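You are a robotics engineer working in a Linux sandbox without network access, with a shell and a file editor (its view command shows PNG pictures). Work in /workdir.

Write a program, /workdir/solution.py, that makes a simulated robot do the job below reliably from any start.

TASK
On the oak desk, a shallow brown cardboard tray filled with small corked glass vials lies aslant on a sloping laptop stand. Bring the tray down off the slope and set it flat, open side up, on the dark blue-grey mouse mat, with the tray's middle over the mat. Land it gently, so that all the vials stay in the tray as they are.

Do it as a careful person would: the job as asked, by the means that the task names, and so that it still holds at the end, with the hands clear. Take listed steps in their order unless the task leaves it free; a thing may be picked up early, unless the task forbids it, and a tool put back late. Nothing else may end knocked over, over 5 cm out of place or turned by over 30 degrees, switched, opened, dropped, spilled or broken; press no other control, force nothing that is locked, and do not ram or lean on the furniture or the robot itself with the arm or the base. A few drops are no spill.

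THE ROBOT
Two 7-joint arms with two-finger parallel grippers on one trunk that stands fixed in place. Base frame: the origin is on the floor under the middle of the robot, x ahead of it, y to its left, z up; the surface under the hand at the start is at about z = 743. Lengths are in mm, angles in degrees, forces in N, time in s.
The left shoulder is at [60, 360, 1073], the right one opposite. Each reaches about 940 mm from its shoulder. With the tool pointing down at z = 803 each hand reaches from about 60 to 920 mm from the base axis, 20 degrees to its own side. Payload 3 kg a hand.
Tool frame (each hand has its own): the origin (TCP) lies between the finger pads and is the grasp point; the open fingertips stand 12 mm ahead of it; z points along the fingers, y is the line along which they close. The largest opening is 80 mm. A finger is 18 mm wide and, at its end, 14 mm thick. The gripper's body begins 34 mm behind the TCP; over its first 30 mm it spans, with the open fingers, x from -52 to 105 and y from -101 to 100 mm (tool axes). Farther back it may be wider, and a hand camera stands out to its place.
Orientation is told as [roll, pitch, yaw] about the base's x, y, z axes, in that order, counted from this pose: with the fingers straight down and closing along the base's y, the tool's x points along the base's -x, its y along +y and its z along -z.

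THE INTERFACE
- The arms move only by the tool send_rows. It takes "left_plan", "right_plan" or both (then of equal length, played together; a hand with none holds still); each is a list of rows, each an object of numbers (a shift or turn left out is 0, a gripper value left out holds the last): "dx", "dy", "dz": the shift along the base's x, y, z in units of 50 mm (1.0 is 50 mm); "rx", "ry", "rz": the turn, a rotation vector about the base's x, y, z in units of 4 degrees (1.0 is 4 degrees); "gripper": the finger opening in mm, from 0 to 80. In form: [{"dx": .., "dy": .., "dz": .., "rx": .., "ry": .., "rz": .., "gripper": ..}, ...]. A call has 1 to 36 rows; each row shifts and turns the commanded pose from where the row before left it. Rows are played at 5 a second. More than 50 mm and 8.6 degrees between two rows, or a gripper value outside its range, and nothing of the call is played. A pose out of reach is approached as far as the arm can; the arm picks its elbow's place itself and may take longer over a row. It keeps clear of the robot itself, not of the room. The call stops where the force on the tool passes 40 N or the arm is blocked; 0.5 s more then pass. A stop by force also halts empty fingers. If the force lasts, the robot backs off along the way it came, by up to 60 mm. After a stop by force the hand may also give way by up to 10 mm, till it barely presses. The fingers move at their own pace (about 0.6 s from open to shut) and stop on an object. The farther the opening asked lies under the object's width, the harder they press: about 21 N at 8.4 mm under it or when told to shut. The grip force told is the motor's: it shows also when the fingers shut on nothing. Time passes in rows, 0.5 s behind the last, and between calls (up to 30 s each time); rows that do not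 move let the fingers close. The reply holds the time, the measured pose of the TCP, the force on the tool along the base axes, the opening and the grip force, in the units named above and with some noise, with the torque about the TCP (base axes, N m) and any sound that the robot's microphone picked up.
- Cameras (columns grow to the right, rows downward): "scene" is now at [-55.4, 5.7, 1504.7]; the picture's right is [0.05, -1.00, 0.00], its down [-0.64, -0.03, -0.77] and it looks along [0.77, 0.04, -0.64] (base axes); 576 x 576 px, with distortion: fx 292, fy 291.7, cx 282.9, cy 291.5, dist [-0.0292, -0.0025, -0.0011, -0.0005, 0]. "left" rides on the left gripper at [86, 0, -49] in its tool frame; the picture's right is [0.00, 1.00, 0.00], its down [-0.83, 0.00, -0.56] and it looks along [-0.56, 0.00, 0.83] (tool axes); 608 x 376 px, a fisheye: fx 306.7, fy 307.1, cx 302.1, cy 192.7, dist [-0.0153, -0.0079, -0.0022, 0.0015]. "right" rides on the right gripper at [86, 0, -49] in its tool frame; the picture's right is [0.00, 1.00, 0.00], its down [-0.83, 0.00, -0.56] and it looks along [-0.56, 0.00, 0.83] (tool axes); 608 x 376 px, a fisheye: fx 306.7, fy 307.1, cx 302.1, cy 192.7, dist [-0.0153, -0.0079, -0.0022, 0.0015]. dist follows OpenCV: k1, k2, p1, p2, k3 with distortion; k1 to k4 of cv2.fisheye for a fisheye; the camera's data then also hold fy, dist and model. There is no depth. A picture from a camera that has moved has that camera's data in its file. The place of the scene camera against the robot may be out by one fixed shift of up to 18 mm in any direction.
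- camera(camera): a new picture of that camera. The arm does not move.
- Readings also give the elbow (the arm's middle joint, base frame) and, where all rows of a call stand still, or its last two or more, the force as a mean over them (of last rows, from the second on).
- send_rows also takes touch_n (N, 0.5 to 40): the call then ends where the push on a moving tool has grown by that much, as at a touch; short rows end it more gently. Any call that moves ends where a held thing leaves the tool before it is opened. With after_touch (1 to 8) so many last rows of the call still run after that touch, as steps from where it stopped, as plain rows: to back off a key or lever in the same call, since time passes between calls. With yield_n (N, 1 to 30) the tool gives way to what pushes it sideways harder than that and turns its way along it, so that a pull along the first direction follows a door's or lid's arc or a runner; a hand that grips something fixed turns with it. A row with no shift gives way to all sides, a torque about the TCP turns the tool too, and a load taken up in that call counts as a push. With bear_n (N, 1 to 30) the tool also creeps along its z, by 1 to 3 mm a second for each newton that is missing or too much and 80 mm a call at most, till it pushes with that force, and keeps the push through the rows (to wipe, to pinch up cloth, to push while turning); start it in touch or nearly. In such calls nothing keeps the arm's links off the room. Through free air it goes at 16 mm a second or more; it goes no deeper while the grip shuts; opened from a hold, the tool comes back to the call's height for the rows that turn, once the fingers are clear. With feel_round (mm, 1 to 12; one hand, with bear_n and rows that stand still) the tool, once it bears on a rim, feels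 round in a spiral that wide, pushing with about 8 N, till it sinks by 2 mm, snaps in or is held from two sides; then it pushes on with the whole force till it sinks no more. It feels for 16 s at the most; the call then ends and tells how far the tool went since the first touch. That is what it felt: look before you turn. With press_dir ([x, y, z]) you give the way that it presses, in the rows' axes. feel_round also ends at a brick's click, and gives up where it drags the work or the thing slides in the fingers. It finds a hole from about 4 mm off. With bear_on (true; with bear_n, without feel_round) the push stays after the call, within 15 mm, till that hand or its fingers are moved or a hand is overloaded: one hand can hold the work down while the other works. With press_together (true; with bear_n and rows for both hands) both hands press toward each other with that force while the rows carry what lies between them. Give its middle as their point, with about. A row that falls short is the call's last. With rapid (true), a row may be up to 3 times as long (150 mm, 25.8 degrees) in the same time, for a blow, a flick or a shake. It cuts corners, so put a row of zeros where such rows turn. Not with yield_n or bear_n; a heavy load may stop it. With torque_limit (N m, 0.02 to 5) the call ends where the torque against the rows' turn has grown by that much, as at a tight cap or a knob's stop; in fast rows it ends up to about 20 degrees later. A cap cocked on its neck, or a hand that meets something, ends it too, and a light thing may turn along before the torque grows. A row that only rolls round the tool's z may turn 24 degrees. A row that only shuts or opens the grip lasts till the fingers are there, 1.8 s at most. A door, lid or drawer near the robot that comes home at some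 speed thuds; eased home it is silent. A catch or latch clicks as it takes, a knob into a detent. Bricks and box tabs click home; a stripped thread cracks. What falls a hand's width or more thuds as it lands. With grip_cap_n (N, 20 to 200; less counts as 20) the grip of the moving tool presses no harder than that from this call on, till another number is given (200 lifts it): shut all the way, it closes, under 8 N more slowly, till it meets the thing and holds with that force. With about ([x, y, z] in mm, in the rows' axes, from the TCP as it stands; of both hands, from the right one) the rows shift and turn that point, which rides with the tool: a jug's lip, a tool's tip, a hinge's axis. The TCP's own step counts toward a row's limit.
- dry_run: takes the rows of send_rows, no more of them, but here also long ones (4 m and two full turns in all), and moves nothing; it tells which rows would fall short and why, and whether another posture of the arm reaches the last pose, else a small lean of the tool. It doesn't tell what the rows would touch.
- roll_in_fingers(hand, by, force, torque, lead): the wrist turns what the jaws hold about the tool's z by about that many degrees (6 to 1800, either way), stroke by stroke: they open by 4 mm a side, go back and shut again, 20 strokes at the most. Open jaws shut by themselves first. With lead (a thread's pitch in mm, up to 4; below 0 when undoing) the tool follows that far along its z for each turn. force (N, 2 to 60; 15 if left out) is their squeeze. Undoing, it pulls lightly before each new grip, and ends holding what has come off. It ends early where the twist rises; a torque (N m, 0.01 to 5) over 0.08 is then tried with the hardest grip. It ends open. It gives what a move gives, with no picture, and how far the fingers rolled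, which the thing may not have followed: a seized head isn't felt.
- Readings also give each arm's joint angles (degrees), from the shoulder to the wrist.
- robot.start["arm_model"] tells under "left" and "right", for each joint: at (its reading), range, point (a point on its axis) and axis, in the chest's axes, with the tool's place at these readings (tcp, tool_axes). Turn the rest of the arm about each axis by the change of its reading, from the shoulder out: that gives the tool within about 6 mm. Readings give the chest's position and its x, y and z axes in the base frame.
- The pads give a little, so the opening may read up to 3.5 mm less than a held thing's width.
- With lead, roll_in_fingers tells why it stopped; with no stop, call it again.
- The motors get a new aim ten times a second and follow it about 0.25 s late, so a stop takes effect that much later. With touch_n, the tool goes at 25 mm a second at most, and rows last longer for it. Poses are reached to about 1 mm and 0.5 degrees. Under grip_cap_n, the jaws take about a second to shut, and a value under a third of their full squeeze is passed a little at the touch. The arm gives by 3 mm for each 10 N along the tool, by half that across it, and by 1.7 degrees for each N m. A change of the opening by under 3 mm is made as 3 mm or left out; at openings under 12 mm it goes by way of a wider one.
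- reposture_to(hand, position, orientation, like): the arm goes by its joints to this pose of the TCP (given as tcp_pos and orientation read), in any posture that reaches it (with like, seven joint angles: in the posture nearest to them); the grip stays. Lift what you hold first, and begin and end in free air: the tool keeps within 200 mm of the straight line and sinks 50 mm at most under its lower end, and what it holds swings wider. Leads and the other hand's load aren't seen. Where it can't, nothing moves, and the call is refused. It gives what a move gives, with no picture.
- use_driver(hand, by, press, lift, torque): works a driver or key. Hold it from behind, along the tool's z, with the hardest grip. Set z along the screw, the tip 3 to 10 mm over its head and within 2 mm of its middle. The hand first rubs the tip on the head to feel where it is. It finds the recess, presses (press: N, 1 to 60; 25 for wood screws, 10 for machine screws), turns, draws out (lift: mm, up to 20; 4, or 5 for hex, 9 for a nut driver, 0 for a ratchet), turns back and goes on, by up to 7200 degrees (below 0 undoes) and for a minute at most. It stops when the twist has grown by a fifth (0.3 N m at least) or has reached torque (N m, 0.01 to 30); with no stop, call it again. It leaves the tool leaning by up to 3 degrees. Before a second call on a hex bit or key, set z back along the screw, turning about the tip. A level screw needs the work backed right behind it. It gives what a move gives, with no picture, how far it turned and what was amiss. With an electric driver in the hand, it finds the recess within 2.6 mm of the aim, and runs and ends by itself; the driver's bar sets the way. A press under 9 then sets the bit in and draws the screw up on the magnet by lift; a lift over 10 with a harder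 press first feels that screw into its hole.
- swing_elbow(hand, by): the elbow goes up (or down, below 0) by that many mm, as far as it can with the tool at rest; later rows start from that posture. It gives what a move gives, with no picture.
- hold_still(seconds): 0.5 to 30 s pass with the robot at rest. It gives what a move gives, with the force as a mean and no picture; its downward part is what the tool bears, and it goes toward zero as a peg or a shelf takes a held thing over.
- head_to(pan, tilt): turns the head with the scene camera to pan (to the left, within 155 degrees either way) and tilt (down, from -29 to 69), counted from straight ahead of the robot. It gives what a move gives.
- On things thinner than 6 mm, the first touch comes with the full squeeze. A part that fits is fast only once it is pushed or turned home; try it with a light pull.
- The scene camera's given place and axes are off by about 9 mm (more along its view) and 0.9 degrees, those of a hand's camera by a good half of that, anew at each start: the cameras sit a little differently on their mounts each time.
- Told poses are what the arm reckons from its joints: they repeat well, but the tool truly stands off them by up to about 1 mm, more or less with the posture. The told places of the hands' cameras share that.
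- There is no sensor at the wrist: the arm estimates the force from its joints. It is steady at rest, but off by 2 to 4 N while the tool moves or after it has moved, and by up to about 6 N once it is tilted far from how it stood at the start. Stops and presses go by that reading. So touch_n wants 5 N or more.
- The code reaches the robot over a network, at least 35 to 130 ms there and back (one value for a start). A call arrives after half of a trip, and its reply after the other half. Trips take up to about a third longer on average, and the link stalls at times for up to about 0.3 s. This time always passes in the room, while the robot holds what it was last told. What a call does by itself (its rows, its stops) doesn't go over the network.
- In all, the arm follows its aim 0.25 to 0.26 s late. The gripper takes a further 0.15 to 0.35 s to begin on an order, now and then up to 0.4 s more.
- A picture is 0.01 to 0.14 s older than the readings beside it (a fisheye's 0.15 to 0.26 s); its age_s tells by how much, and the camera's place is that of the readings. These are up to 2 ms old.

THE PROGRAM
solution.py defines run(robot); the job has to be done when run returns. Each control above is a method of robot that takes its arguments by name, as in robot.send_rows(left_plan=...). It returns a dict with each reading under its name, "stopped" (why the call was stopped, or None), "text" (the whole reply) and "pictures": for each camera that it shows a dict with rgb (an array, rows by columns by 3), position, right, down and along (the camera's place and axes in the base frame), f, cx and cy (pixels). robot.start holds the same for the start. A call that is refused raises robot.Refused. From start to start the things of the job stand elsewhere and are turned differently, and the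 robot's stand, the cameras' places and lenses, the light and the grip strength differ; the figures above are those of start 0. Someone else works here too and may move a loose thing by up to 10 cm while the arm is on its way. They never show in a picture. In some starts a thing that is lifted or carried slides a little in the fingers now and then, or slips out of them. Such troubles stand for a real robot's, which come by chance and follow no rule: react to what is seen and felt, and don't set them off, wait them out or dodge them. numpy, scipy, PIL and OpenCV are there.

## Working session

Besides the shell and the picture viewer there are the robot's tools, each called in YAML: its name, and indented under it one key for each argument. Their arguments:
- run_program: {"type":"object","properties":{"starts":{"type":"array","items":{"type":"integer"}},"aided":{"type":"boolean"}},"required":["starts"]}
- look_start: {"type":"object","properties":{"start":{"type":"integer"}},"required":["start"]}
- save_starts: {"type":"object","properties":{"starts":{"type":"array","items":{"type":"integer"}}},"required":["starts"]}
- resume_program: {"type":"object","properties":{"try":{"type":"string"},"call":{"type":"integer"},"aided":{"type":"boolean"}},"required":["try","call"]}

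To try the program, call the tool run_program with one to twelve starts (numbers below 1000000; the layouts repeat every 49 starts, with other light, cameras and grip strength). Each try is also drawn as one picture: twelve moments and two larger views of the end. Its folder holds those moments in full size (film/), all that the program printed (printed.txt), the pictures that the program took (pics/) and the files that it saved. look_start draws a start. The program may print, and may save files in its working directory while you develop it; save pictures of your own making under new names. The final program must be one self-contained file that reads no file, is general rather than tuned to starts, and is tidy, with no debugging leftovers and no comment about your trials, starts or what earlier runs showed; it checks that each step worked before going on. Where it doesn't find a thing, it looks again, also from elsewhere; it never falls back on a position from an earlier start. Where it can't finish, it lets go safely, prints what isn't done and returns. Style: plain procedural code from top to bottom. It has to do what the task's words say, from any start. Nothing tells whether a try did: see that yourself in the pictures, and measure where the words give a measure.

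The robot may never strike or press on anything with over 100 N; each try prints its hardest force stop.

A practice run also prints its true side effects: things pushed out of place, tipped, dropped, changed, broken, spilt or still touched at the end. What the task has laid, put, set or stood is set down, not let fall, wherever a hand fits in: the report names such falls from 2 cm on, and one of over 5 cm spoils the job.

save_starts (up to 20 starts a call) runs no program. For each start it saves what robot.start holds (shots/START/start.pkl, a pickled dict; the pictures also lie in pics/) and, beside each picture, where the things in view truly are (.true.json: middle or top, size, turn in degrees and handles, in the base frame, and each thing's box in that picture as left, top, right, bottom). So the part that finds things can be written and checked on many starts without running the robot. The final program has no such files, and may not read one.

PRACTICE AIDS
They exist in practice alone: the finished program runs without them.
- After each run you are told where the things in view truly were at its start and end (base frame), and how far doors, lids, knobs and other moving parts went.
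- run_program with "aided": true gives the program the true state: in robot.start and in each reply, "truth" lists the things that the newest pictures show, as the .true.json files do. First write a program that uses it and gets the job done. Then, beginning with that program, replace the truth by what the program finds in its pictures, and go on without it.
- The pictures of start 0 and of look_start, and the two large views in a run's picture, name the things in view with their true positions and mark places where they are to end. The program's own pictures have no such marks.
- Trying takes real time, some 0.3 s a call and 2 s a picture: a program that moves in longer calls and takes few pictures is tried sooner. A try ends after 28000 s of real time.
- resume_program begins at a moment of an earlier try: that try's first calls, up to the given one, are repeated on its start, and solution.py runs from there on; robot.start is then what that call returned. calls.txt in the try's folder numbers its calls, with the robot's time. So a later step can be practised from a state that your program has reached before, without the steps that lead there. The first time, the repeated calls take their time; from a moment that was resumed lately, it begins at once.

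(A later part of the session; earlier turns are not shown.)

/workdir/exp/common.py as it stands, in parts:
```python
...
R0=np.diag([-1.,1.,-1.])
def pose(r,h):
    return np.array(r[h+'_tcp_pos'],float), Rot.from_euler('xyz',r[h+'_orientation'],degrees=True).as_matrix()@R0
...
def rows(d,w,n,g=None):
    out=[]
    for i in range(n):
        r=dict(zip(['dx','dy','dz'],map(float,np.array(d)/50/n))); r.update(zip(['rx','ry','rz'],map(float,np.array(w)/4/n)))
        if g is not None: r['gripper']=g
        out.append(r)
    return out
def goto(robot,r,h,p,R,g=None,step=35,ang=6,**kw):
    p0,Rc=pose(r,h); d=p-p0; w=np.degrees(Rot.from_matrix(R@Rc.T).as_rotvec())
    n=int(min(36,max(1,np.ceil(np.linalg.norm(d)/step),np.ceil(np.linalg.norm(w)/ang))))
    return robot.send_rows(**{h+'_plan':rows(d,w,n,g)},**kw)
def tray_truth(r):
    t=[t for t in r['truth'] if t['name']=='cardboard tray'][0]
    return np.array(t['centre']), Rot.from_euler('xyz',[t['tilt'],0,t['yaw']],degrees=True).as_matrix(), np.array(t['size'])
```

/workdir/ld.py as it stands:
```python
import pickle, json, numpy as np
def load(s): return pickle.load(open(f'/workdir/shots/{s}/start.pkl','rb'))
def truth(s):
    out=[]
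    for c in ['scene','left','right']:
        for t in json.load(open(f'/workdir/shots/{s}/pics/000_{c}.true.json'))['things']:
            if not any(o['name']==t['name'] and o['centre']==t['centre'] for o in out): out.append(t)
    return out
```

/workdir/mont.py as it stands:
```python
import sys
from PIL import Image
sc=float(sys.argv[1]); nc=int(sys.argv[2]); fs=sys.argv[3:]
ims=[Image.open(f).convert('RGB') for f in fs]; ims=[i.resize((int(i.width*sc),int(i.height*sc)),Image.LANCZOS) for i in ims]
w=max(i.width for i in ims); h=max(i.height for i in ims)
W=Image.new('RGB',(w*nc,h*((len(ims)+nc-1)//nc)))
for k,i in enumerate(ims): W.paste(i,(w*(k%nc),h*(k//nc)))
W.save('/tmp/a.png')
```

View /tmp/a.png

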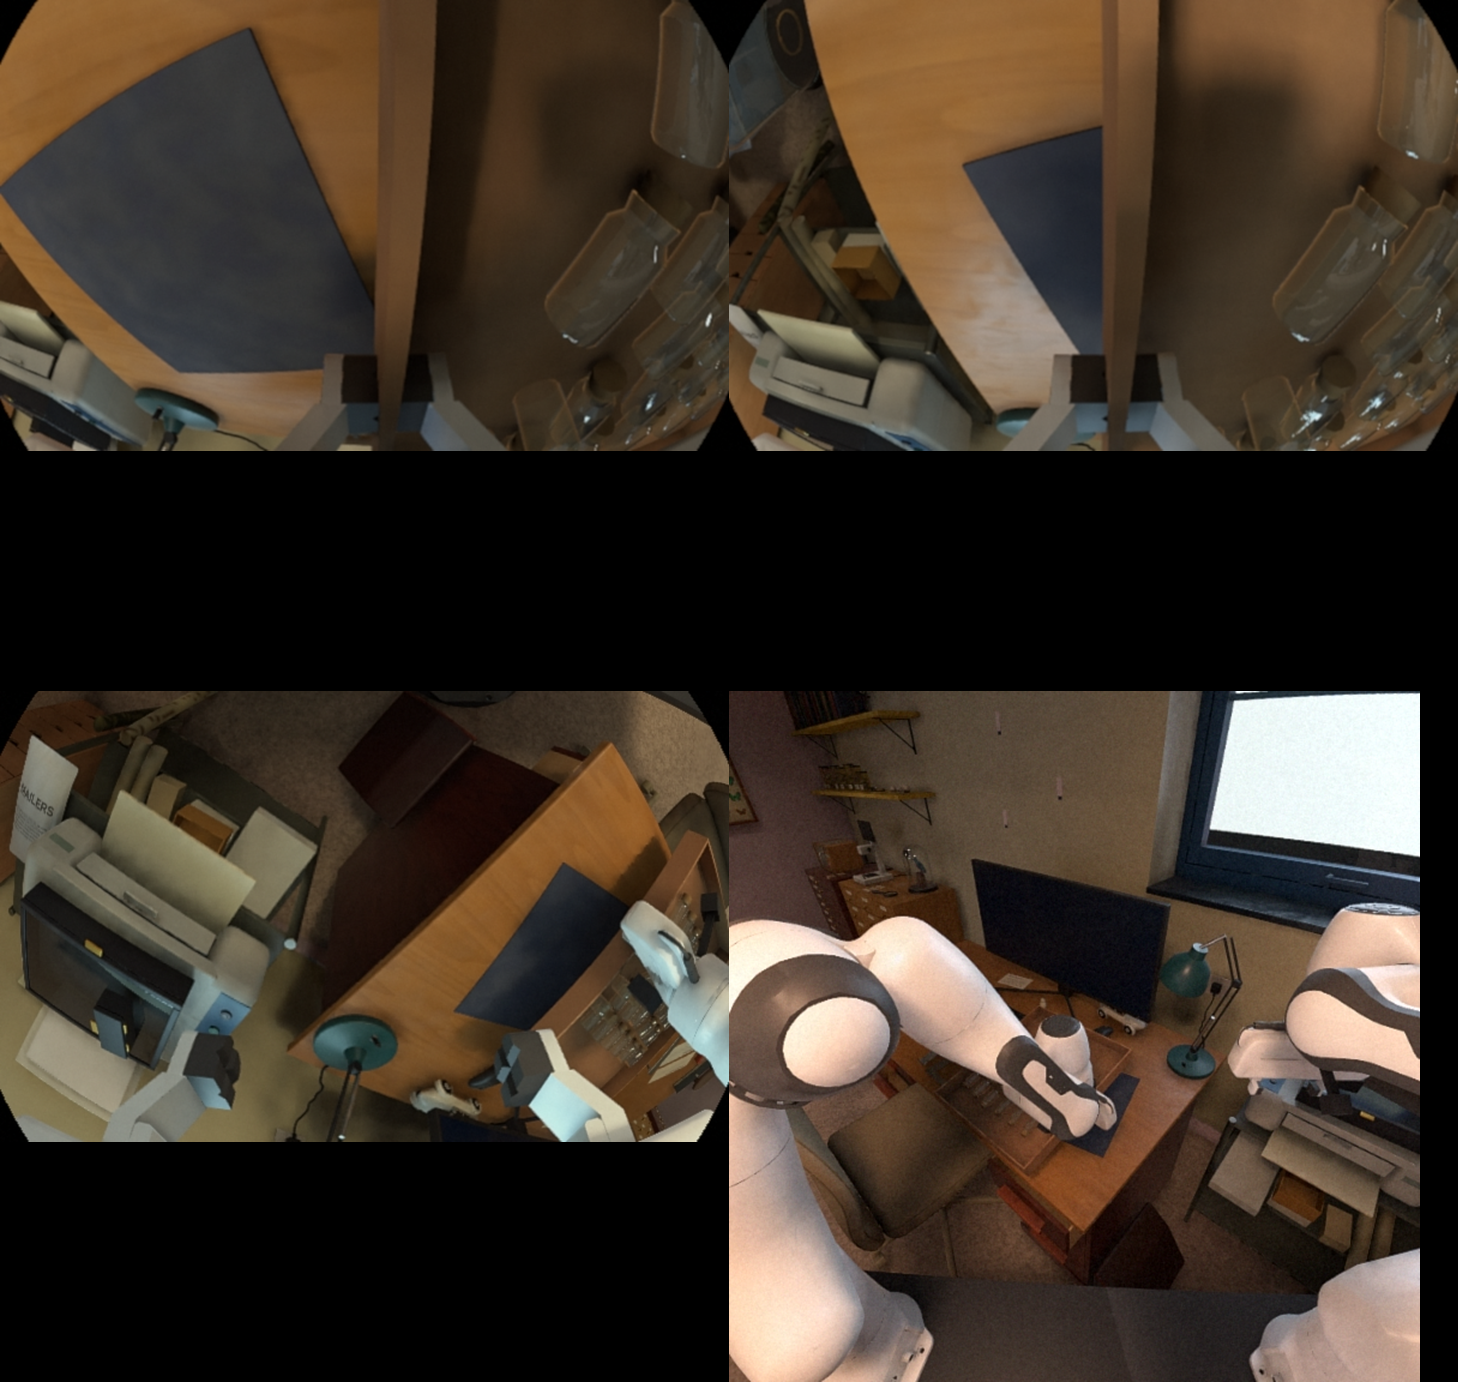

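```bash
cd /workdir; cat >> exp/common.py <<'E'
def tr(robot,cam='left'):
    q=robot.camera(camera=cam)
    for t in q['truth']:
        if t['name'] in('cardboard tray','laptop stand'): print('     ',t['name'],t['centre'],t['yaw'],t['tilt'],t['foot_top_z'])
def sh(tag,r,h): print(tag,h[0],r['t'],r[h+'_tcp_pos'],r[h+'_orientation'],'F',r[h+'_ft_force'],'T',r[h+'_wrist_torque'],'open',r[h+'_opening'],r[h+'_grasp_force'],r['stopped'])
def both(robot,r,c,d,w,n,**kw):
    plans={}
    for h in('left','right'):
        p,_=pose(r,h); P=[c+np.array(d)*k/n+Rot.from_rotvec(np.radians(w)*k/n).apply(p-c) for k in range(n+1)]
        plans[h+'_plan']=[rows(P[k+1]-P[k],np.array(w)/n,1)[0] for k in range(n)]+rows([0,0,0],[0,0,0],2)
    return robot.send_rows(**plans,**kw)
E
cat exp/common.py > solution.py; cat >> solution.py <<'E'
def run(robot):
    r=robot.start
    c,T,S=tray_truth(r)
    m=np.array([t for t in r['truth'] if t['name']=='mouse mat'][0]['centre'])
    R=np.column_stack([-T[:,1],-T[:,0],-T[:,2]])
    for h,sg in(('left',-1),('right',1)):
        g=c+T@np.array([sg*(S[0]/2-2),sg*60,S[2]/2])
        r=goto(robot,r,h,g+T[:,2]*100,R,g=20)
        r=goto(robot,r,h,g+T[:,2]*25,R)
        r=goto(robot,r,h,g-T[:,2]*11,R,step=10,touch_n=8); sh('down',r,h)
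        r=robot.send_rows(**{h+'_plan':[{'gripper':0}]},grip_cap_n=21); sh('shut',r,h)
    def rep(tag): sh(tag,r,'left'); sh(tag,r,'right'); tr(robot)
    r=both(robot,r,c,[0,0,15],[0,0,0],4); rep('up'); c=c+[0,0,15]
    d=m-c; d[2]=0
    r=both(robot,r,c,d,[0,0,0],24); rep('over'); c=c+d
    z=m[2]+1.5+S[2]/2
    d=np.array([0,0,z+10-c[2]])
    r=both(robot,r,c,d,-T[:,0]*10,12); rep('low'); c=c+d
    for i in range(5):
        r=both(robot,r,c,[0,0,-3],[0,0,0],2); sh('dn',r,'left'); sh('dn',r,'right')
    r=robot.send_rows(left_plan=[{'gripper':16}],right_plan=[{'gripper':16}]); rep('open')
    r=both(robot,r,c,[0,0,120],[0,0,0],8)
    c0,T,S=tray_truth(robot.start)
    r=goto(robot,r,'left',c0+T@np.array([0,-30,120]),R,g=80); tr(robot)
    robot.camera(camera='right')
    r=goto(robot,r,'left',c0+T@np.array([-200,-130,120]),R,g=80); tr(robot)
    r=goto(robot,r,'left',np.array([400,500,1100.]),R0); robot.camera(camera='scene')
E
```

```text
(no output)
```

run_program:
  starts: [2]
  aided: true

```text
start 2: the program ran to its end; ended at 46 s after 29 calls; force stops 0; side effects: none; picture: runs/008_start2/film.png
truly, at the start (base frame, mm): cardboard tray middle [716.0, 287.0, 850.0], turned -129.0 degrees; mouse mat middle [481.0, 5.0, 741.0], turned -66.0 degrees; corked vial middle [595.0, 256.0, 844.0], turned -130.0 degrees; corked vial middle [627.0, 291.0, 845.0], turned -129.0 degrees; corked vial middle [658.0, 328.0, 845.0], turned -129.0 degrees; corked vial middle [666.0, 302.0, 849.0], turned -148.0 degrees; corked vial middle [624.0, 207.0, 854.0], turned -129.0 degrees; corked vial middle [654.0, 244.0, 854.0], turned -129.0 degrees; corked vial middle [659.0, 393.0, 824.0], turned -136.0 degrees; corked vial middle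 [687.0, 257.0, 844.0], turned -158.0 degrees; corked vial middle [674.0, 190.0, 863.0], turned -129.0 degrees; corked vial middle [697.0, 354.0, 834.0], turned -159.0 degrees; corked vial middle [715.0, 300.0, 843.0], turned -158.0 degrees; corked vial middle [699.0, 203.0, 851.0], turned -125.0 degrees; corked vial middle [668.0, 450.0, 819.0], turned -139.0 degrees; corked vial middle [666.0, 157.0, 852.0], turned -105.0 degrees
truly, at the end (base frame, mm): cardboard tray middle [482.0, 4.0, 763.0], turned -129.0 degrees; mouse mat middle [481.0, 5.0, 741.0], turned -66.0 degrees; corked vial middle [431.0, -126.0, 757.0], turned -108.0 degrees; corked vial middle [441.0, -94.0, 770.0], turned -129.0 degrees; corked vial middle [391.0, -76.0, 770.0], turned -129.0 degrees; corked vial middle [494.0, -131.0, 757.0], turned -127.0 degrees; corked vial middle [465.0, -79.0, 757.0], turned -129.0 degrees; corked vial middle [421.0, -39.0, 770.0], turned -129.0 degrees; corked vial middle [523.0, -92.0, 757.0], turned -129.0 degrees; corked vial middle [361.0, -27.0, 770.0], turned -130.0 degrees; corked vial middle [452.0, -25.0, 757.0], turned -155.0 degrees; corked vial middle [495.0, -42.0, 757.0], turned -135.0 degrees; corked vial middle [393.0, 8.0, 770.0], turned -129.0 degrees; corked vial middle [554.0, -56.0, 757.0], turned -130.0 degrees; corked vial middle [432.0, 19.0, 770.0], turned -148.0 degrees; corked vial middle [480.0, 18.0, 757.0], turned -154.0 degrees
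[778.3, 459.6, 863.4] [0.1, -10.1, -39.1] F [-0.4, -0.6, -4.0] T [0.19, -0.07, -0.19] open 4.0 21.7 None
up r 17.4 [652.0, 116.3, 884.0] [-0.1, -10.3, -39.1] F [-1.0, -0.7, -2.3] T [-0.21, -0.3, -0.07] open 4.0 21.0 None
      cardboard tray [717.0, 287.0, 864.0] -129.0 10 [807.0, 922.0]
over l 23.2 [542.7, 176.8, 863.9] [0.1, -10.3, -39.1] F [1.2, 0.6, -2.1] T [-0.03, 0.22, -0.05] open 4.0 20.9 None
over r 23.2 [416.4, -166.5, 884.6] [-0.1, -10.2, -39.1] F [-1.5, 0.2, -1.9] T [-0.18, -0.02, -0.04] open 4.0 21.4 None
      cardboard tray [481.0, 4.0, 865.0] -129.0 10 [807.0, 923.0]
low l 26.7 [543.1, 176.2, 782.4] [0.4, -0.3, -39.1] F [0.4, 0.7, 0.9] T [-0.02, 0.25, 0.01] open 4.0 21.5 None
low r 26.7 [418.3, -168.4, 783.0] [-0.2, -0.5, -39.1] F [-2.0, -1.2, -3.0] T [-0.34, -0.56, -0.01] open 4.0 20.7 None
      cardboard tray [481.0, 4.0, 773.0] -129.0 0 [751.0, 795.0]
dn l 28.1 [543.0, 176.0, 779.5] [0.4, -0.3, -39.1] F [0.4, 0.2, -0.2] T [-0.25, 0.08, 0.12] open 4.0 20.5 None
dn r 28.1 [418.3, -168.4, 779.5] [-0.1, -0.5, -39.1] F [-1.2, -0.7, -2.3] T [0.04, -0.23, 0.04] open 4.0 20.1 None
dn l 29.5 [543.6, 176.3, 777.9] [0.7, -0.2, -39.1] F [-0.5, 0.0, 3.9] T [0.44, 0.18, 0.06] open 4.0 21.7 None
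dn r 29.5 [418.5, -168.2, 777.1] [-0.3, -0.2, -39.2] F [-1.3, -1.5, -2.6] T [-0.12, -0.61, 0.01] open 4.0 20.9 None
dn l 30.9 [543.7, 176.2, 776.9] [1.2, -0.4, -39.0] F [-3.0, 0.6, 9.1] T [0.43, -0.36, 0.22] open 4.0 21.0 None
dn r 30.9 [418.7, -167.8, 774.0] [-0.1, -0.2, -39.2] F [-0.8, -0.3, -2.2] T [0.07, -0.61, 0.07] open 4.0 21.0 None
dn l 32.3 [544.1, 176.6, 776.4] [1.7, -0.4, -39.0] F [-4.3, 0.9, 13.5] T [0.28, -0.93, 0.24] open 4.3 21.4 None
dn r 32.3 [418.9, -168.0, 772.4] [0.0, -0.2, -39.2] F [1.1, -0.6, 2.2] T [0.41, -0.27, 0.13] open 4.0 20.8 None
dn l 33.6 [544.3, 176.7, 775.9] [2.3, -0.7, -38.8] F [-6.0, 1.8, 20.3] T [0.79, -0.85, 0.27] open 4.3 22.1 None
dn r 33.6 [418.9, -167.8, 772.2] [-0.2, -0.1, -39.0] F [0.5, -1.0, 7.3] T [0.15, -0.58, -0.06] open 4.0 20.8 None
open l 36.0 [544.2, 176.5, 776.3] [2.0, -0.6, -39.1] F [0.1, -0.2, 0.5] T [-0.01, -0.02, 0.09] open 16.4 0.0 None
open r 36.0 [419.0, -168.0, 772.3] [-0.4, 0.0, -39.0] F [-1.3, 0.3, 0.2] T [-0.13, -0.25, 0.11] open 16.1 0.0 None
      cardboard tray [482.0, 4.0, 763.0] -129.0 0 [742.0, 783.0]
      cardboard tray [482.0, 4.0, 763.0] -129.0 0 [742.0, 783.0]
      laptop stand [689.0, 309.0, 792.0] -129.0 0 [739.0, 845.0]
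      cardboard tray [482.0, 4.0, 763.0] -129.0 0 [742.0, 783.0]
```

```bash
cd /workdir/runs/008_start2/pics; python3 /workdir/mont.py 1.2 2 $(ls *left.png | tail -2) $(ls *right.png | tail -1) $(ls *scene.png | tail -1)
```

```text
(no output)
```

View /tmp/a.png

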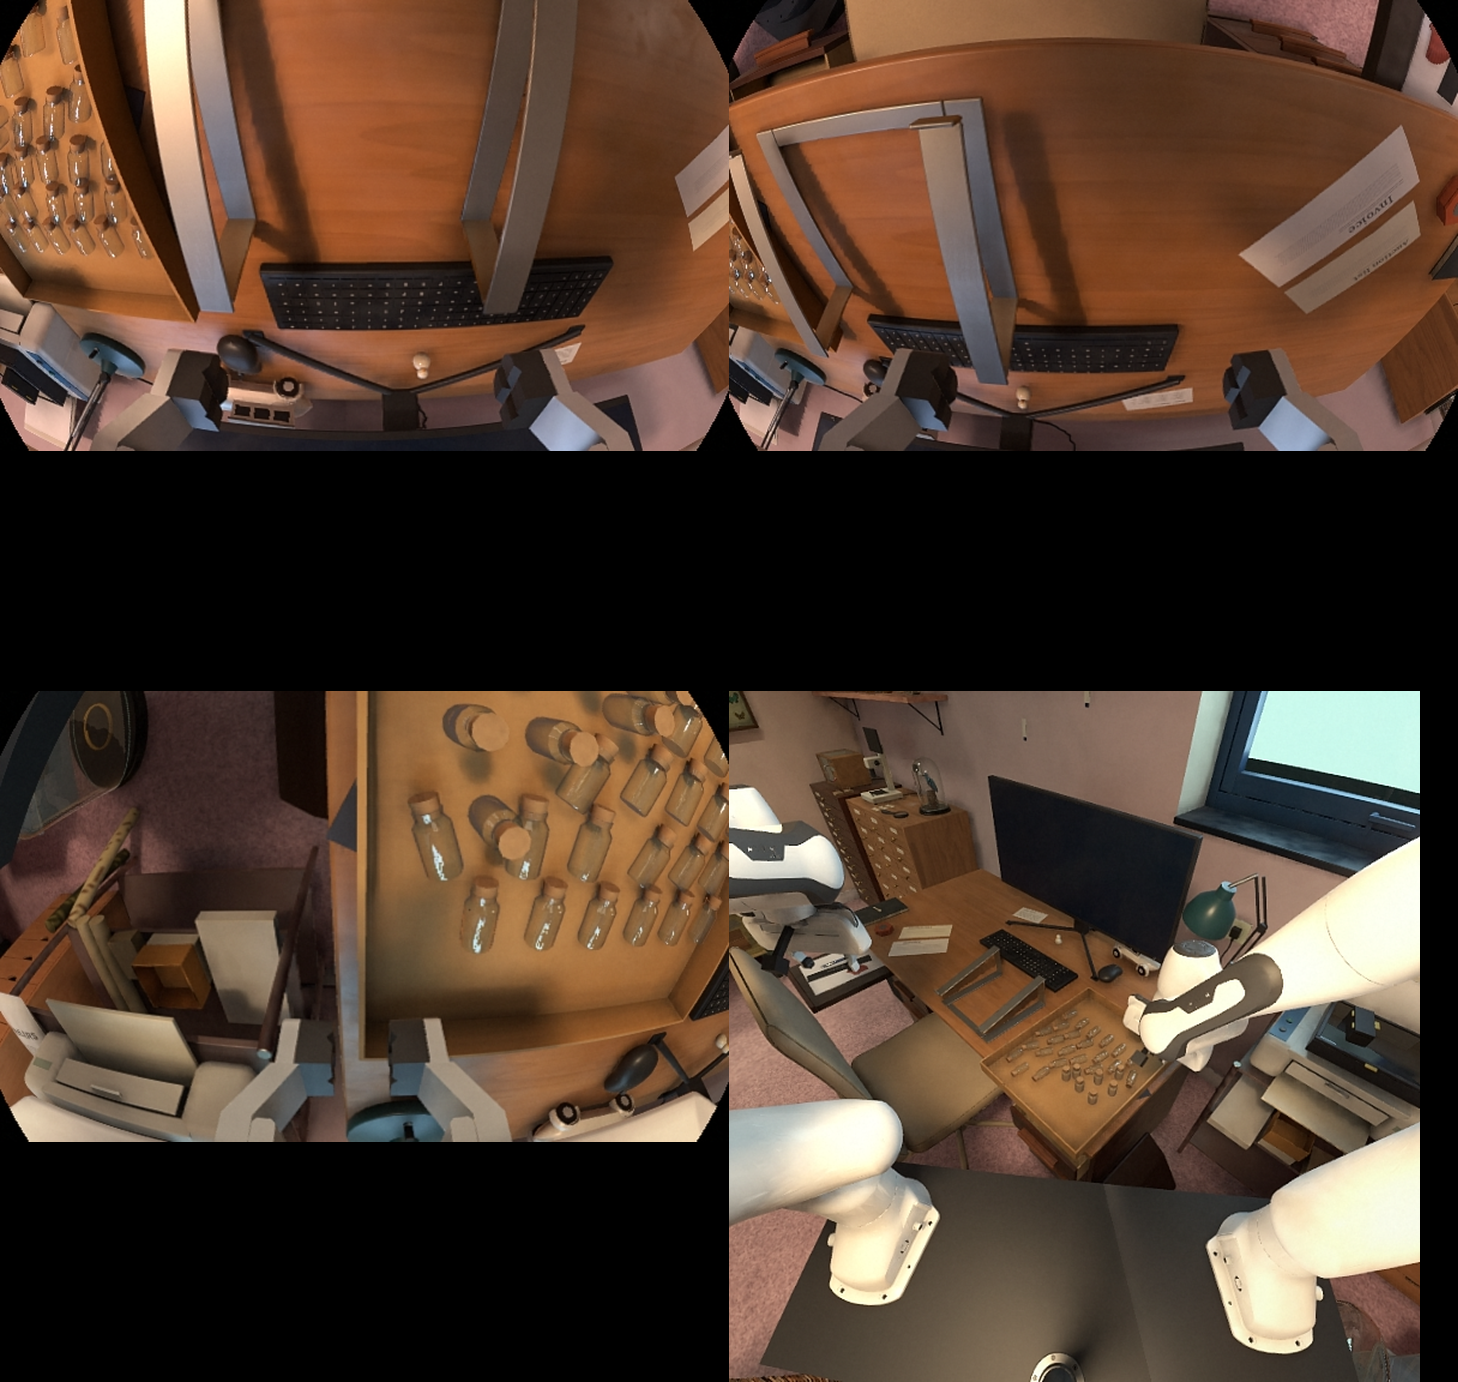

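```bash
cd /workdir; head -8 runs/008_start2/printed.txt
```

```text
down l 5.7 [778.8, 460.5, 851.2] [0.0, -10.0, -38.9] F [1.5, 2.3, 5.6] T [-0.16, 0.2, -0.07] open 19.5 0.0 None
shut l 7.8 [777.5, 459.5, 848.9] [0.1, -10.2, -39.2] F [1.6, 0.4, 0.8] T [0.15, 0.24, -0.13] open 4.0 20.9 None
down r 13.5 [651.2, 116.7, 869.8] [0.1, -10.0, -39.0] F [-1.5, 1.2, -0.4] T [-0.31, -0.33, 0.11] open 19.8 0.0 None
shut r 15.6 [651.6, 116.7, 870.0] [-0.1, -10.3, -39.1] F [-1.9, 0.2, 0.1] T [-0.24, -0.36, 0.08] open 4.0 21.2 None
up l 17.4 [778.3, 459.6, 863.4] [0.1, -10.1, -39.1] F [-0.4, -0.6, -4.0] T [0.19, -0.07, -0.19] open 4.0 21.7 None
up r 17.4 [652.0, 116.3, 884.0] [-0.1, -10.3, -39.1] F [-1.0, -0.7, -2.3] T [-0.21, -0.3, -0.07] open 4.0 21.0 None
      cardboard tray [717.0, 287.0, 864.0] -129.0 10 [807.0, 922.0]
over l 23.2 [542.7, 176.8, 863.9] [0.1, -10.3, -39.1] F [1.2, 0.6, -2.1] T [-0.03, 0.22, -0.05] open 4.0 20.9 None
```

```bash
cd /workdir
cat > vis.py <<'E'
import numpy as np, cv2
def project(pic,P):
    d=np.asarray(P,float)-pic['position']; x,y,z=d@pic['right'],d@pic['down'],d@pic['along']; k=pic['dist']
    if pic['model']=='fisheye':
        r=np.hypot(x,y)+1e-9; t=np.arctan2(r,z); s=t*(1+k[0]*t**2+k[1]*t**4+k[2]*t**6+k[3]*t**8)/r; a,b=x*s,y*s
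    else:
        z=np.maximum(z,1); x=np.clip(x/z,-1.6,1.6);y=np.clip(y/z,-1.6,1.6); r2=x*x+y*y; s=1+k[0]*r2+k[1]*r2**2+k[4]*r2**3
        a=x*s+2*k[2]*x*y+k[3]*(r2+2*x*x); b=y*s+k[2]*(r2+2*y*y)+2*k[3]*x*y
    return np.stack([pic['f']*a+pic['cx'],pic['fy']*b+pic['cy']],-1)
E
python3 -c "
from ld import *; from vis import *
from PIL import Image
ims=[]
for s in (4,6,11,23,33,19):
    d=load(s); T=truth(s); t=[t for t in T if t['name']=='cardboard tray'][0]; m=[t for t in T if t['name']=='mouse mat'][0]
    a=np.radians(t['yaw']); ex=np.array([np.cos(a),np.sin(a),0]); ey=np.array([-np.sin(a),np.cos(a),0]); c=np.array([*t['centre'][:2],m['centre'][2]])
    X,Y=np.meshgrid(np.arange(-400,800,2.),np.arange(600,-400,-2.))
    uv=project(d['pictures']['scene'],c+X[...,None]*ex+Y[...,None]*ey).astype('f4')
    im=cv2.remap(d['pictures']['scene']['rgb'],uv[...,0],uv[...,1],cv2.INTER_CUBIC)
    im=(255*(im/255.)**0.7).astype('u1')
    im[::50,::5]=255; im[::5,::50]=255; im[300,:]=(0,255,0); im[:,200]=(0,255,0)
    ims.append(im)
Image.fromarray(np.vstack([np.hstack(ims[:3]),np.hstack(ims[3:])])).save('/tmp/a.png')
"
```

```text
(no output)
```

View /tmp/a.png

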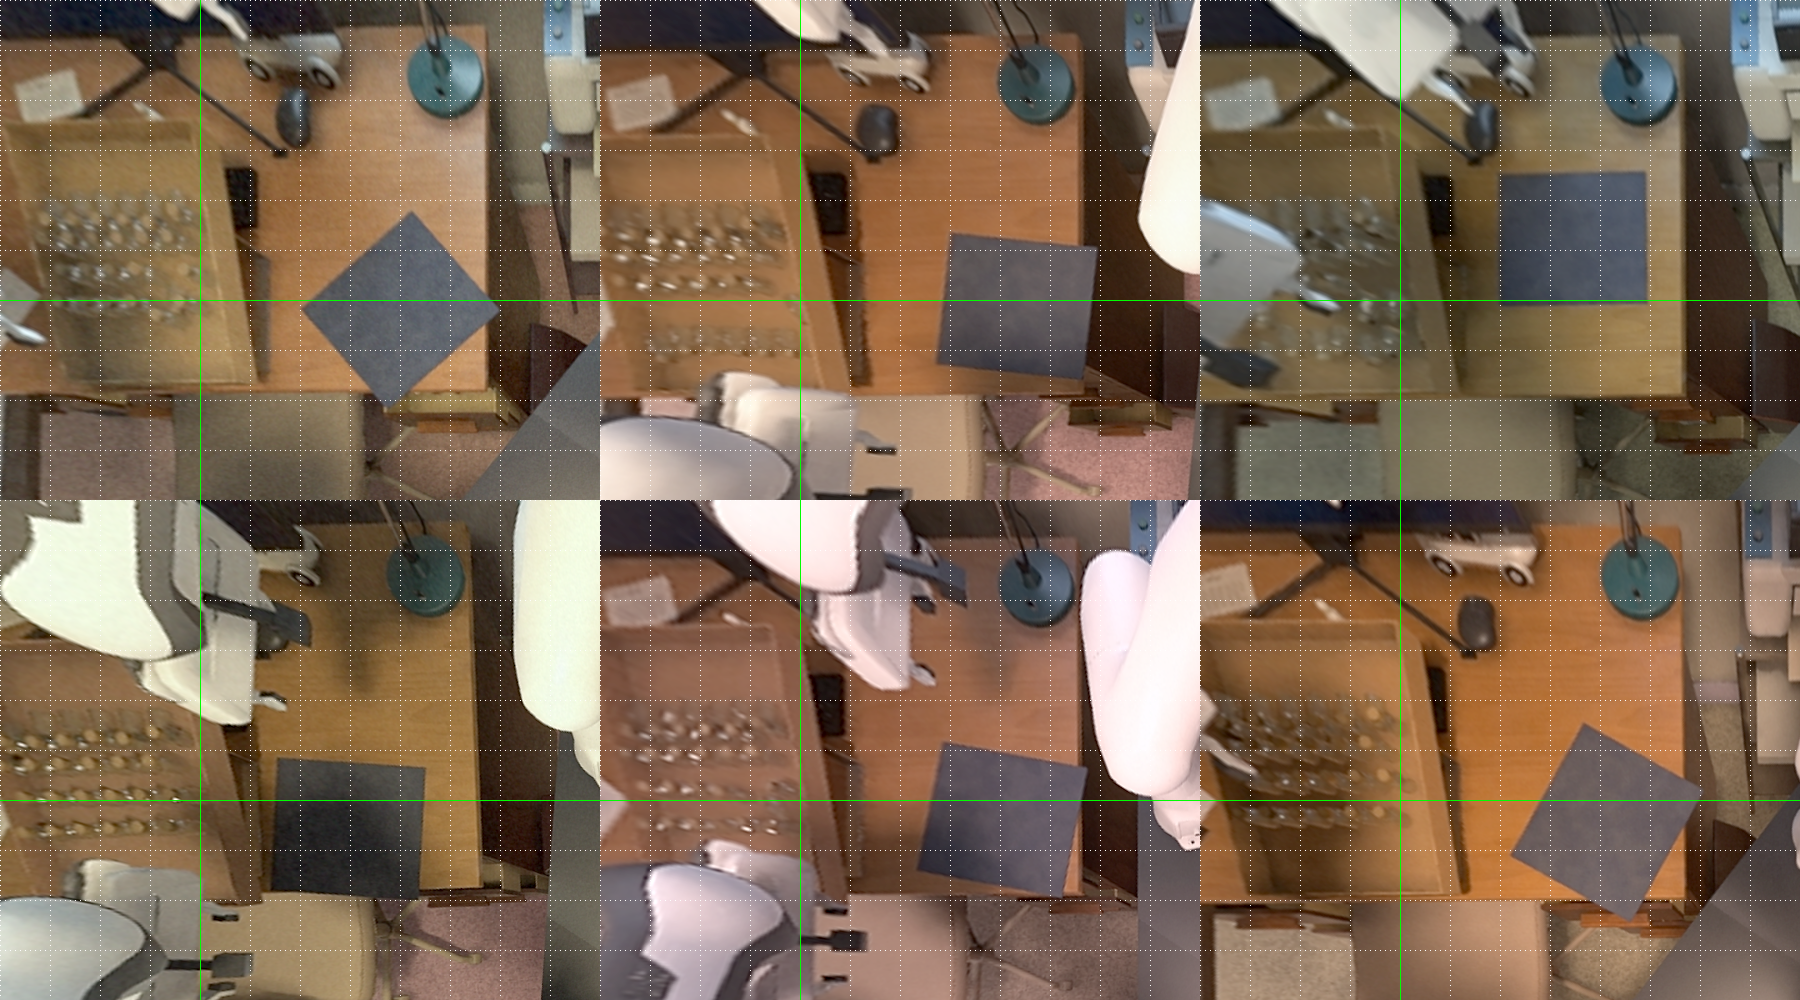

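```bash
cd /workdir; python3 -c "
from ld import *; from vis import *
from PIL import Image
import os
S=sorted(int(x) for x in os.listdir('shots'))
rows=[]
for s,h in ((0,'left'),(0,'right'),(1,'left'),(3,'right'),(5,'left'),(7,'right')):
    p=load(s)['pictures'][h]; im=p['rgb']; print(s,h,p['f'],p['cx'],p['cy'],p['dist'],im.shape)
    rows.append(np.hstack([im[256:376,90:250],im[256:376,380:540]]))
a=np.vstack([np.hstack(rows[i:i+2]) for i in (0,2,4)])
Image.fromarray((255*(a/255.)**.7).astype('u1')).resize((a.shape[1]*5//2,a.shape[0]*5//2),Image.BICUBIC).save('/tmp/a.png')
"
```

```text
0 left 306.7 302.1 192.7 [-0.0153 -0.0079 -0.0022  0.0015] (376, 608, 3)
0 right 306.7 302.1 192.7 [-0.0153 -0.0079 -0.0022  0.0015] (376, 608, 3)
1 left 306.7 302.1 192.7 [-0.0153 -0.0079 -0.0022  0.0015] (376, 608, 3)
3 right 306.7 302.1 192.7 [-0.0153 -0.0079 -0.0022  0.0015] (376, 608, 3)
5 left 306.7 302.1 192.7 [-0.0153 -0.0079 -0.0022  0.0015] (376, 608, 3)
7 right 306.7 302.1 192.7 [-0.0153 -0.0079 -0.0022  0.0015] (376, 608, 3)
```

View /tmp/a.png

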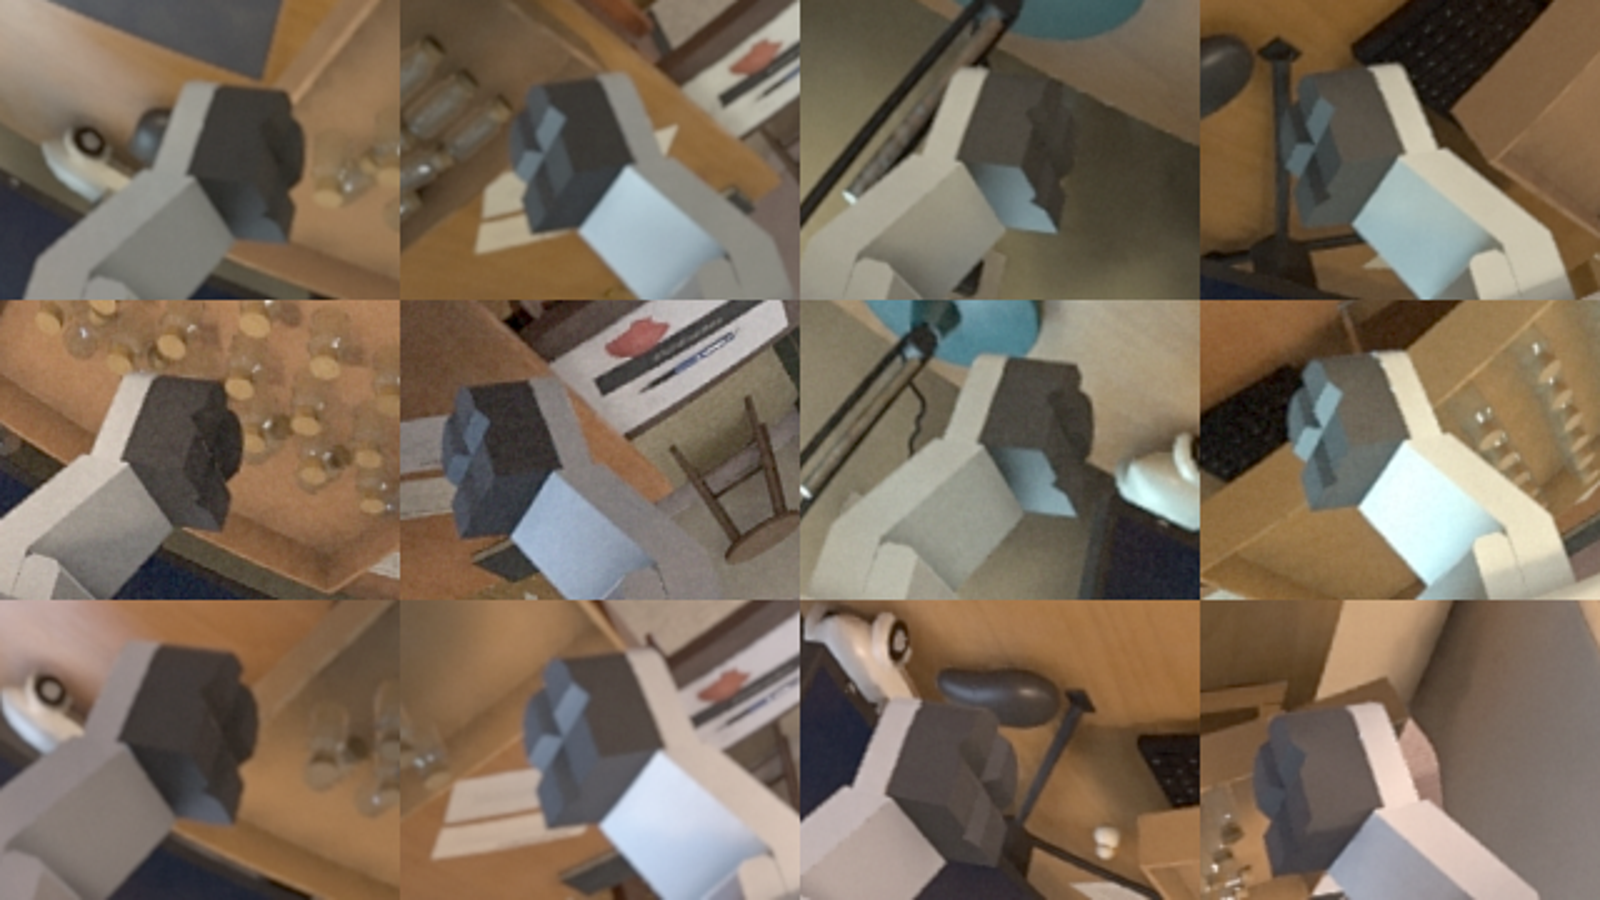

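```bash
cd /workdir
cat > exp/aided1.py <<'E'
import pickle
import numpy as np
from scipy.spatial.transform import Rotation as Rot
HANDS=('left','right'); DOWN=np.diag([-1.,1.,-1.]); UP=np.array([0,0,1.])
now={}; LOG=[]
def turn(v): return Rot.from_rotvec(np.radians(v)).as_matrix()
def pose(h): return np.array(now[h+'_tcp_pos'],float), Rot.from_euler('xyz',now[h+'_orientation'],degrees=True).as_matrix()@DOWN
def shoulder(robot,h): return np.array(robot.start['chest position'])+robot.start['arm_model'][h]['point'][1]
def stretch(robot,h,p,R):
    d=p-207*R[:,2]-shoulder(robot,h); a=d@R[:,2]
    return np.hypot(a,np.linalg.norm(d-a*R[:,2])-88)
def ease(n): u=np.arange(n+1)/n; return (1-np.cos(np.pi*u))/2
def play(robot,paths,grip=None,rest=0,**kw):
    plans={}
    for h,P in paths.items():
        plans[h+'_plan']=[dict(zip(('dx','dy','dz','rx','ry','rz'),map(float,np.r_[(b[0]-a[0])/50,np.degrees(Rot.from_matrix(b[1]@a[1].T).as_rotvec())/4]))) for a,b in zip(P,P[1:])]+[{'dx':0.} for _ in range(rest)]
        if grip is not None: plans[h+'_plan'][0]['gripper']=grip
    n=len(next(iter(plans.values())))
    for i in range(0,n,36):
        now.update(robot.send_rows(**{k:v[i:i+36] for k,v in plans.items()},**kw))
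        if now['stopped']: print('STOP',now['stopped']); return False
    return True
def heading(robot,h,p,R):
    d=p-shoulder(robot,h); mid=np.degrees(np.arctan2(d[1],d[0]))+(-45 if h=='left' else 45)
    return mid+(np.degrees(np.arctan2(-R[0,1],R[1,1]))-mid+180)%360-180
def move(robot,goals,step=30,**kw):
    legs={}; n=1
    for h,(p,R) in goals.items():
        p0,R0=pose(h); spin=heading(robot,h,p,R)-heading(robot,h,p0,R0)
        rest=np.degrees(Rot.from_matrix(R@(turn(UP*spin)@R0).T).as_rotvec())
        legs[h]=p0,R0,p-p0,spin,rest
        n=max(n,int(np.ceil(np.linalg.norm(p-p0)/step)),int(np.ceil((abs(spin)+np.linalg.norm(rest))/5.3)))
    ok=play(robot,{h:[(p0+d*u,turn(rest*u)@turn(UP*spin*u)@R0) for u in ease(n)] for h,(p0,R0,d,spin,rest) in legs.items()},**kw)
    for h,(p,R) in goals.items():
        e=np.linalg.norm(pose(h)[0]-p); a=np.degrees(Rot.from_matrix(R@pose(h)[1].T).magnitude())
        if e>3 or a>1.5: print('SHORT',h,round(e,1),round(a,1),now[h+'_joint angles'],round(stretch(robot,h,p,R)))
    return ok
def carry(robot,hands,c,d,w=(0,0,0),step=12,**kw):
    w=np.array(w,float); n=int(max(2,np.ceil(np.linalg.norm(d)/step),np.ceil(np.linalg.norm(w)/1.2)))
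    return play(robot,{h:[(c+d*u+turn(w*u)@(pose(h)[0]-c),turn(w*u)@pose(h)[1]) for u in ease(n)] for h in hands},**kw)
def sh(tag,*hs):
    print(tag,now['t'],*['%s F%s o%.1f/%.0f'%(h[0],np.round(now[h+'_ft_force']).astype(int),now[h+'_opening'],now[h+'_grasp_force']) for h in hs])
def snap(robot,cam,tag):
    q=robot.camera(camera=cam); pic=dict(q['pictures'][cam]); pic.update(cam=cam,tag=tag,truth=q['truth'],t=now['t'])
    if cam!='scene': pic.update(tool=pose(cam),opening=now[cam+'_opening'])
    LOG.append(pic); pickle.dump(LOG,open('log.pkl','wb'))
    return {t['name']:t for t in q['truth']}
def brief(tag,tr):
    print(tag,*['%s %s y%d t%d %s'%(k[:6],np.array(tr[k]['centre']).astype(int),tr[k]['yaw'],tr[k]['tilt'],np.array(tr[k]['foot_top_z']).astype(int)) for k in('cardboard tray','mouse mat','laptop stand') if k in tr])
def view(robot,h,target,back,high):
    s=shoulder(robot,h); d=(target-s)*[1,1,0]; far=np.linalg.norm(d); d/=far
    eye=s*[1,1,0]+d*np.clip(far-back,300,620)+UP*(target[2]+high)
    look=target-eye; tilt=np.degrees(np.arctan2(look@d,-look[2]))-30
    R=turn(np.cross(d,UP)*tilt)@turn(UP*np.degrees(np.arctan2(d[1],d[0])))@DOWN
    return eye-R@[86,0,-49],R
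def hold(c,T,S,wall,at,cam=1):
    if wall=='side': p=[S[0]/2-2,at,S[2]/2-10]; x=T[:,1]*cam
    else: p=[at,2-S[1]/2,S[2]/2-10]; x=T[:,0]*cam
    return c+T@p,np.column_stack([x,np.cross(-T[:,2],x),-T[:,2]])
def take(robot,h,g,tag):
    p,R=g
    move(robot,{h:(p-R[:,2]*150,R)},grip=80); snap(robot,h,tag+'_hover')
    move(robot,{h:(p-R[:,2]*45,R)},grip=14,rest=2); snap(robot,h,tag+'_near')
    move(robot,{h:(p,R)},step=6,touch_n=8); sh('down',h)
    now.update(robot.send_rows(**{h+'_plan':[{'gripper':0}]},grip_cap_n=CAP)); sh('shut',h); snap(robot,h,tag+'_shut')
def leave(robot,hs,rise=130):
    now.update(robot.send_rows(**{h+'_plan':[{'gripper':14}] for h in hs},grip_cap_n=200))
    move(robot,{h:(pose(h)[0]-pose(h)[1][:,2]*rise,pose(h)[1]) for h in hs},step=15)
PARK={'left':(np.array([340,400,1130.]),DOWN),'right':(np.array([340,-400,1130.]),DOWN)}
CAP=21
def run(robot):
    now.update(robot.start)
    move(robot,PARK)
    tr=snap(robot,'scene','park'); brief('park',tr)
    t=tr['cardboard tray']; c=np.array(t['centre']); m=np.array(tr['mouse mat']['centre']); S=np.array(t['size'])
    for h in HANDS:
        move(robot,{h:view(robot,h,c,200,330)},rest=1); brief(h,snap(robot,h,'tray'))
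        move(robot,{h:view(robot,h,(m+c)/2,100,380)},rest=1); snap(robot,h,'both')
        move(robot,{h:PARK[h]})
    tr=snap(robot,'scene','park2'); brief('park',tr)
    t=tr['cardboard tray']; c=np.array(t['centre']); m=np.array(tr['mouse mat']['centre'])
    T=Rot.from_euler('xyz',[10.2,0,t['yaw']],degrees=True).as_matrix(); c0=c.copy(); E=turn(UP*t['yaw'])
    ok=lambda h,g: stretch(robot,h,*g)<697
    yr=S[1]/2-90
    def low(c,T):
        for x in np.arange(50-S[0]/2,-20,15):
            g=hold(c,T,S,'low',x,-1 if t['yaw']>-110 else 1)
            if ok('left',g): return g
    def again(c,T,h):
        q=snap(robot,h,'pulled'); snap(robot,'scene','pulled'); brief('pulled',q); q=q['cardboard tray']
        return np.array(q['centre']),Rot.from_euler('xyz',[10.2,0,q['yaw']],degrees=True).as_matrix()
    gr=hold(c,T,S,'side',yr)
    s=S[0]/2+80
    if ok('right',gr) and low(c,T):
        print('direct'); take(robot,'left',low(c,T),'low'); take(robot,'right',gr,'side')
    elif ok('right',gr):
        print('right pulls'); take(robot,'right',gr,'side')
        carry(robot,['right'],c,T[:,2]*5); carry(robot,['right'],c,T[:,0]*s-T[:,1]*40); sh('pull','right')
        c,T=again(c,T,'right'); take(robot,'left',low(c,T),'low')
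    else:
        print('hand over'); take(robot,'left',hold(c,T,S,'side',-50,-1),'side')
        carry(robot,['left'],c,T[:,2]*5); carry(robot,['left'],c,T[:,0]*s); sh('pull','left')
        c,T=again(c,T,'left'); take(robot,'right',hold(c,T,S,'side',yr),'side')
        leave(robot,['left'],150); c,T=again(c,T,'right'); take(robot,'left',low(c,T),'low')
    carry(robot,HANDS,c,UP*14,rest=2); c=c+UP*14; sh('lift',*HANDS); tr=snap(robot,'right','lift'); brief('lift',tr); snap(robot,'left','lift')
    if 'mouse mat' in tr: m=np.array(tr['mouse mat']['centre'])
    rel=E.T@(m-c0); rel[0]=np.clip(rel[0],S[0]/2+165,400); rel[1]=np.clip(rel[1],-10,280-S[1]/2); goal=c0+E@rel+UP*(1.5+S[2]/2)
    d=(goal-c)*[1,1,0]; carry(robot,HANDS,c,d); c=c+d; sh('over',*HANDS)
    d=goal+UP*10-c; carry(robot,HANDS,c,d,-T[:,0]*10.2,step=8,rest=2); c=c+d; sh('low',*HANDS); brief('low',snap(robot,'right','low')); snap(robot,'left','low')
    print([now[h+'_joint angles'] for h in HANDS])
    base={h:now[h+'_ft_force'][2] for h in HANDS}; going=list(HANDS)
    for i in range(10):
        carry(robot,going,c,-UP*2,rest=2); print('dn',i,[round(now[h+'_ft_force'][2]-base[h],1) for h in HANDS],end=' ')
        going=[h for h in HANDS if now[h+'_ft_force'][2]-base[h]<5]
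        if not going: break
    leave(robot,HANDS,150); print()
    for h in HANDS: snap(robot,h,'left_it')
    move(robot,PARK,grip=80); brief('end',snap(robot,'scene','end'))
E
cp exp/aided1.py solution.py
```

```text
(no output)
```

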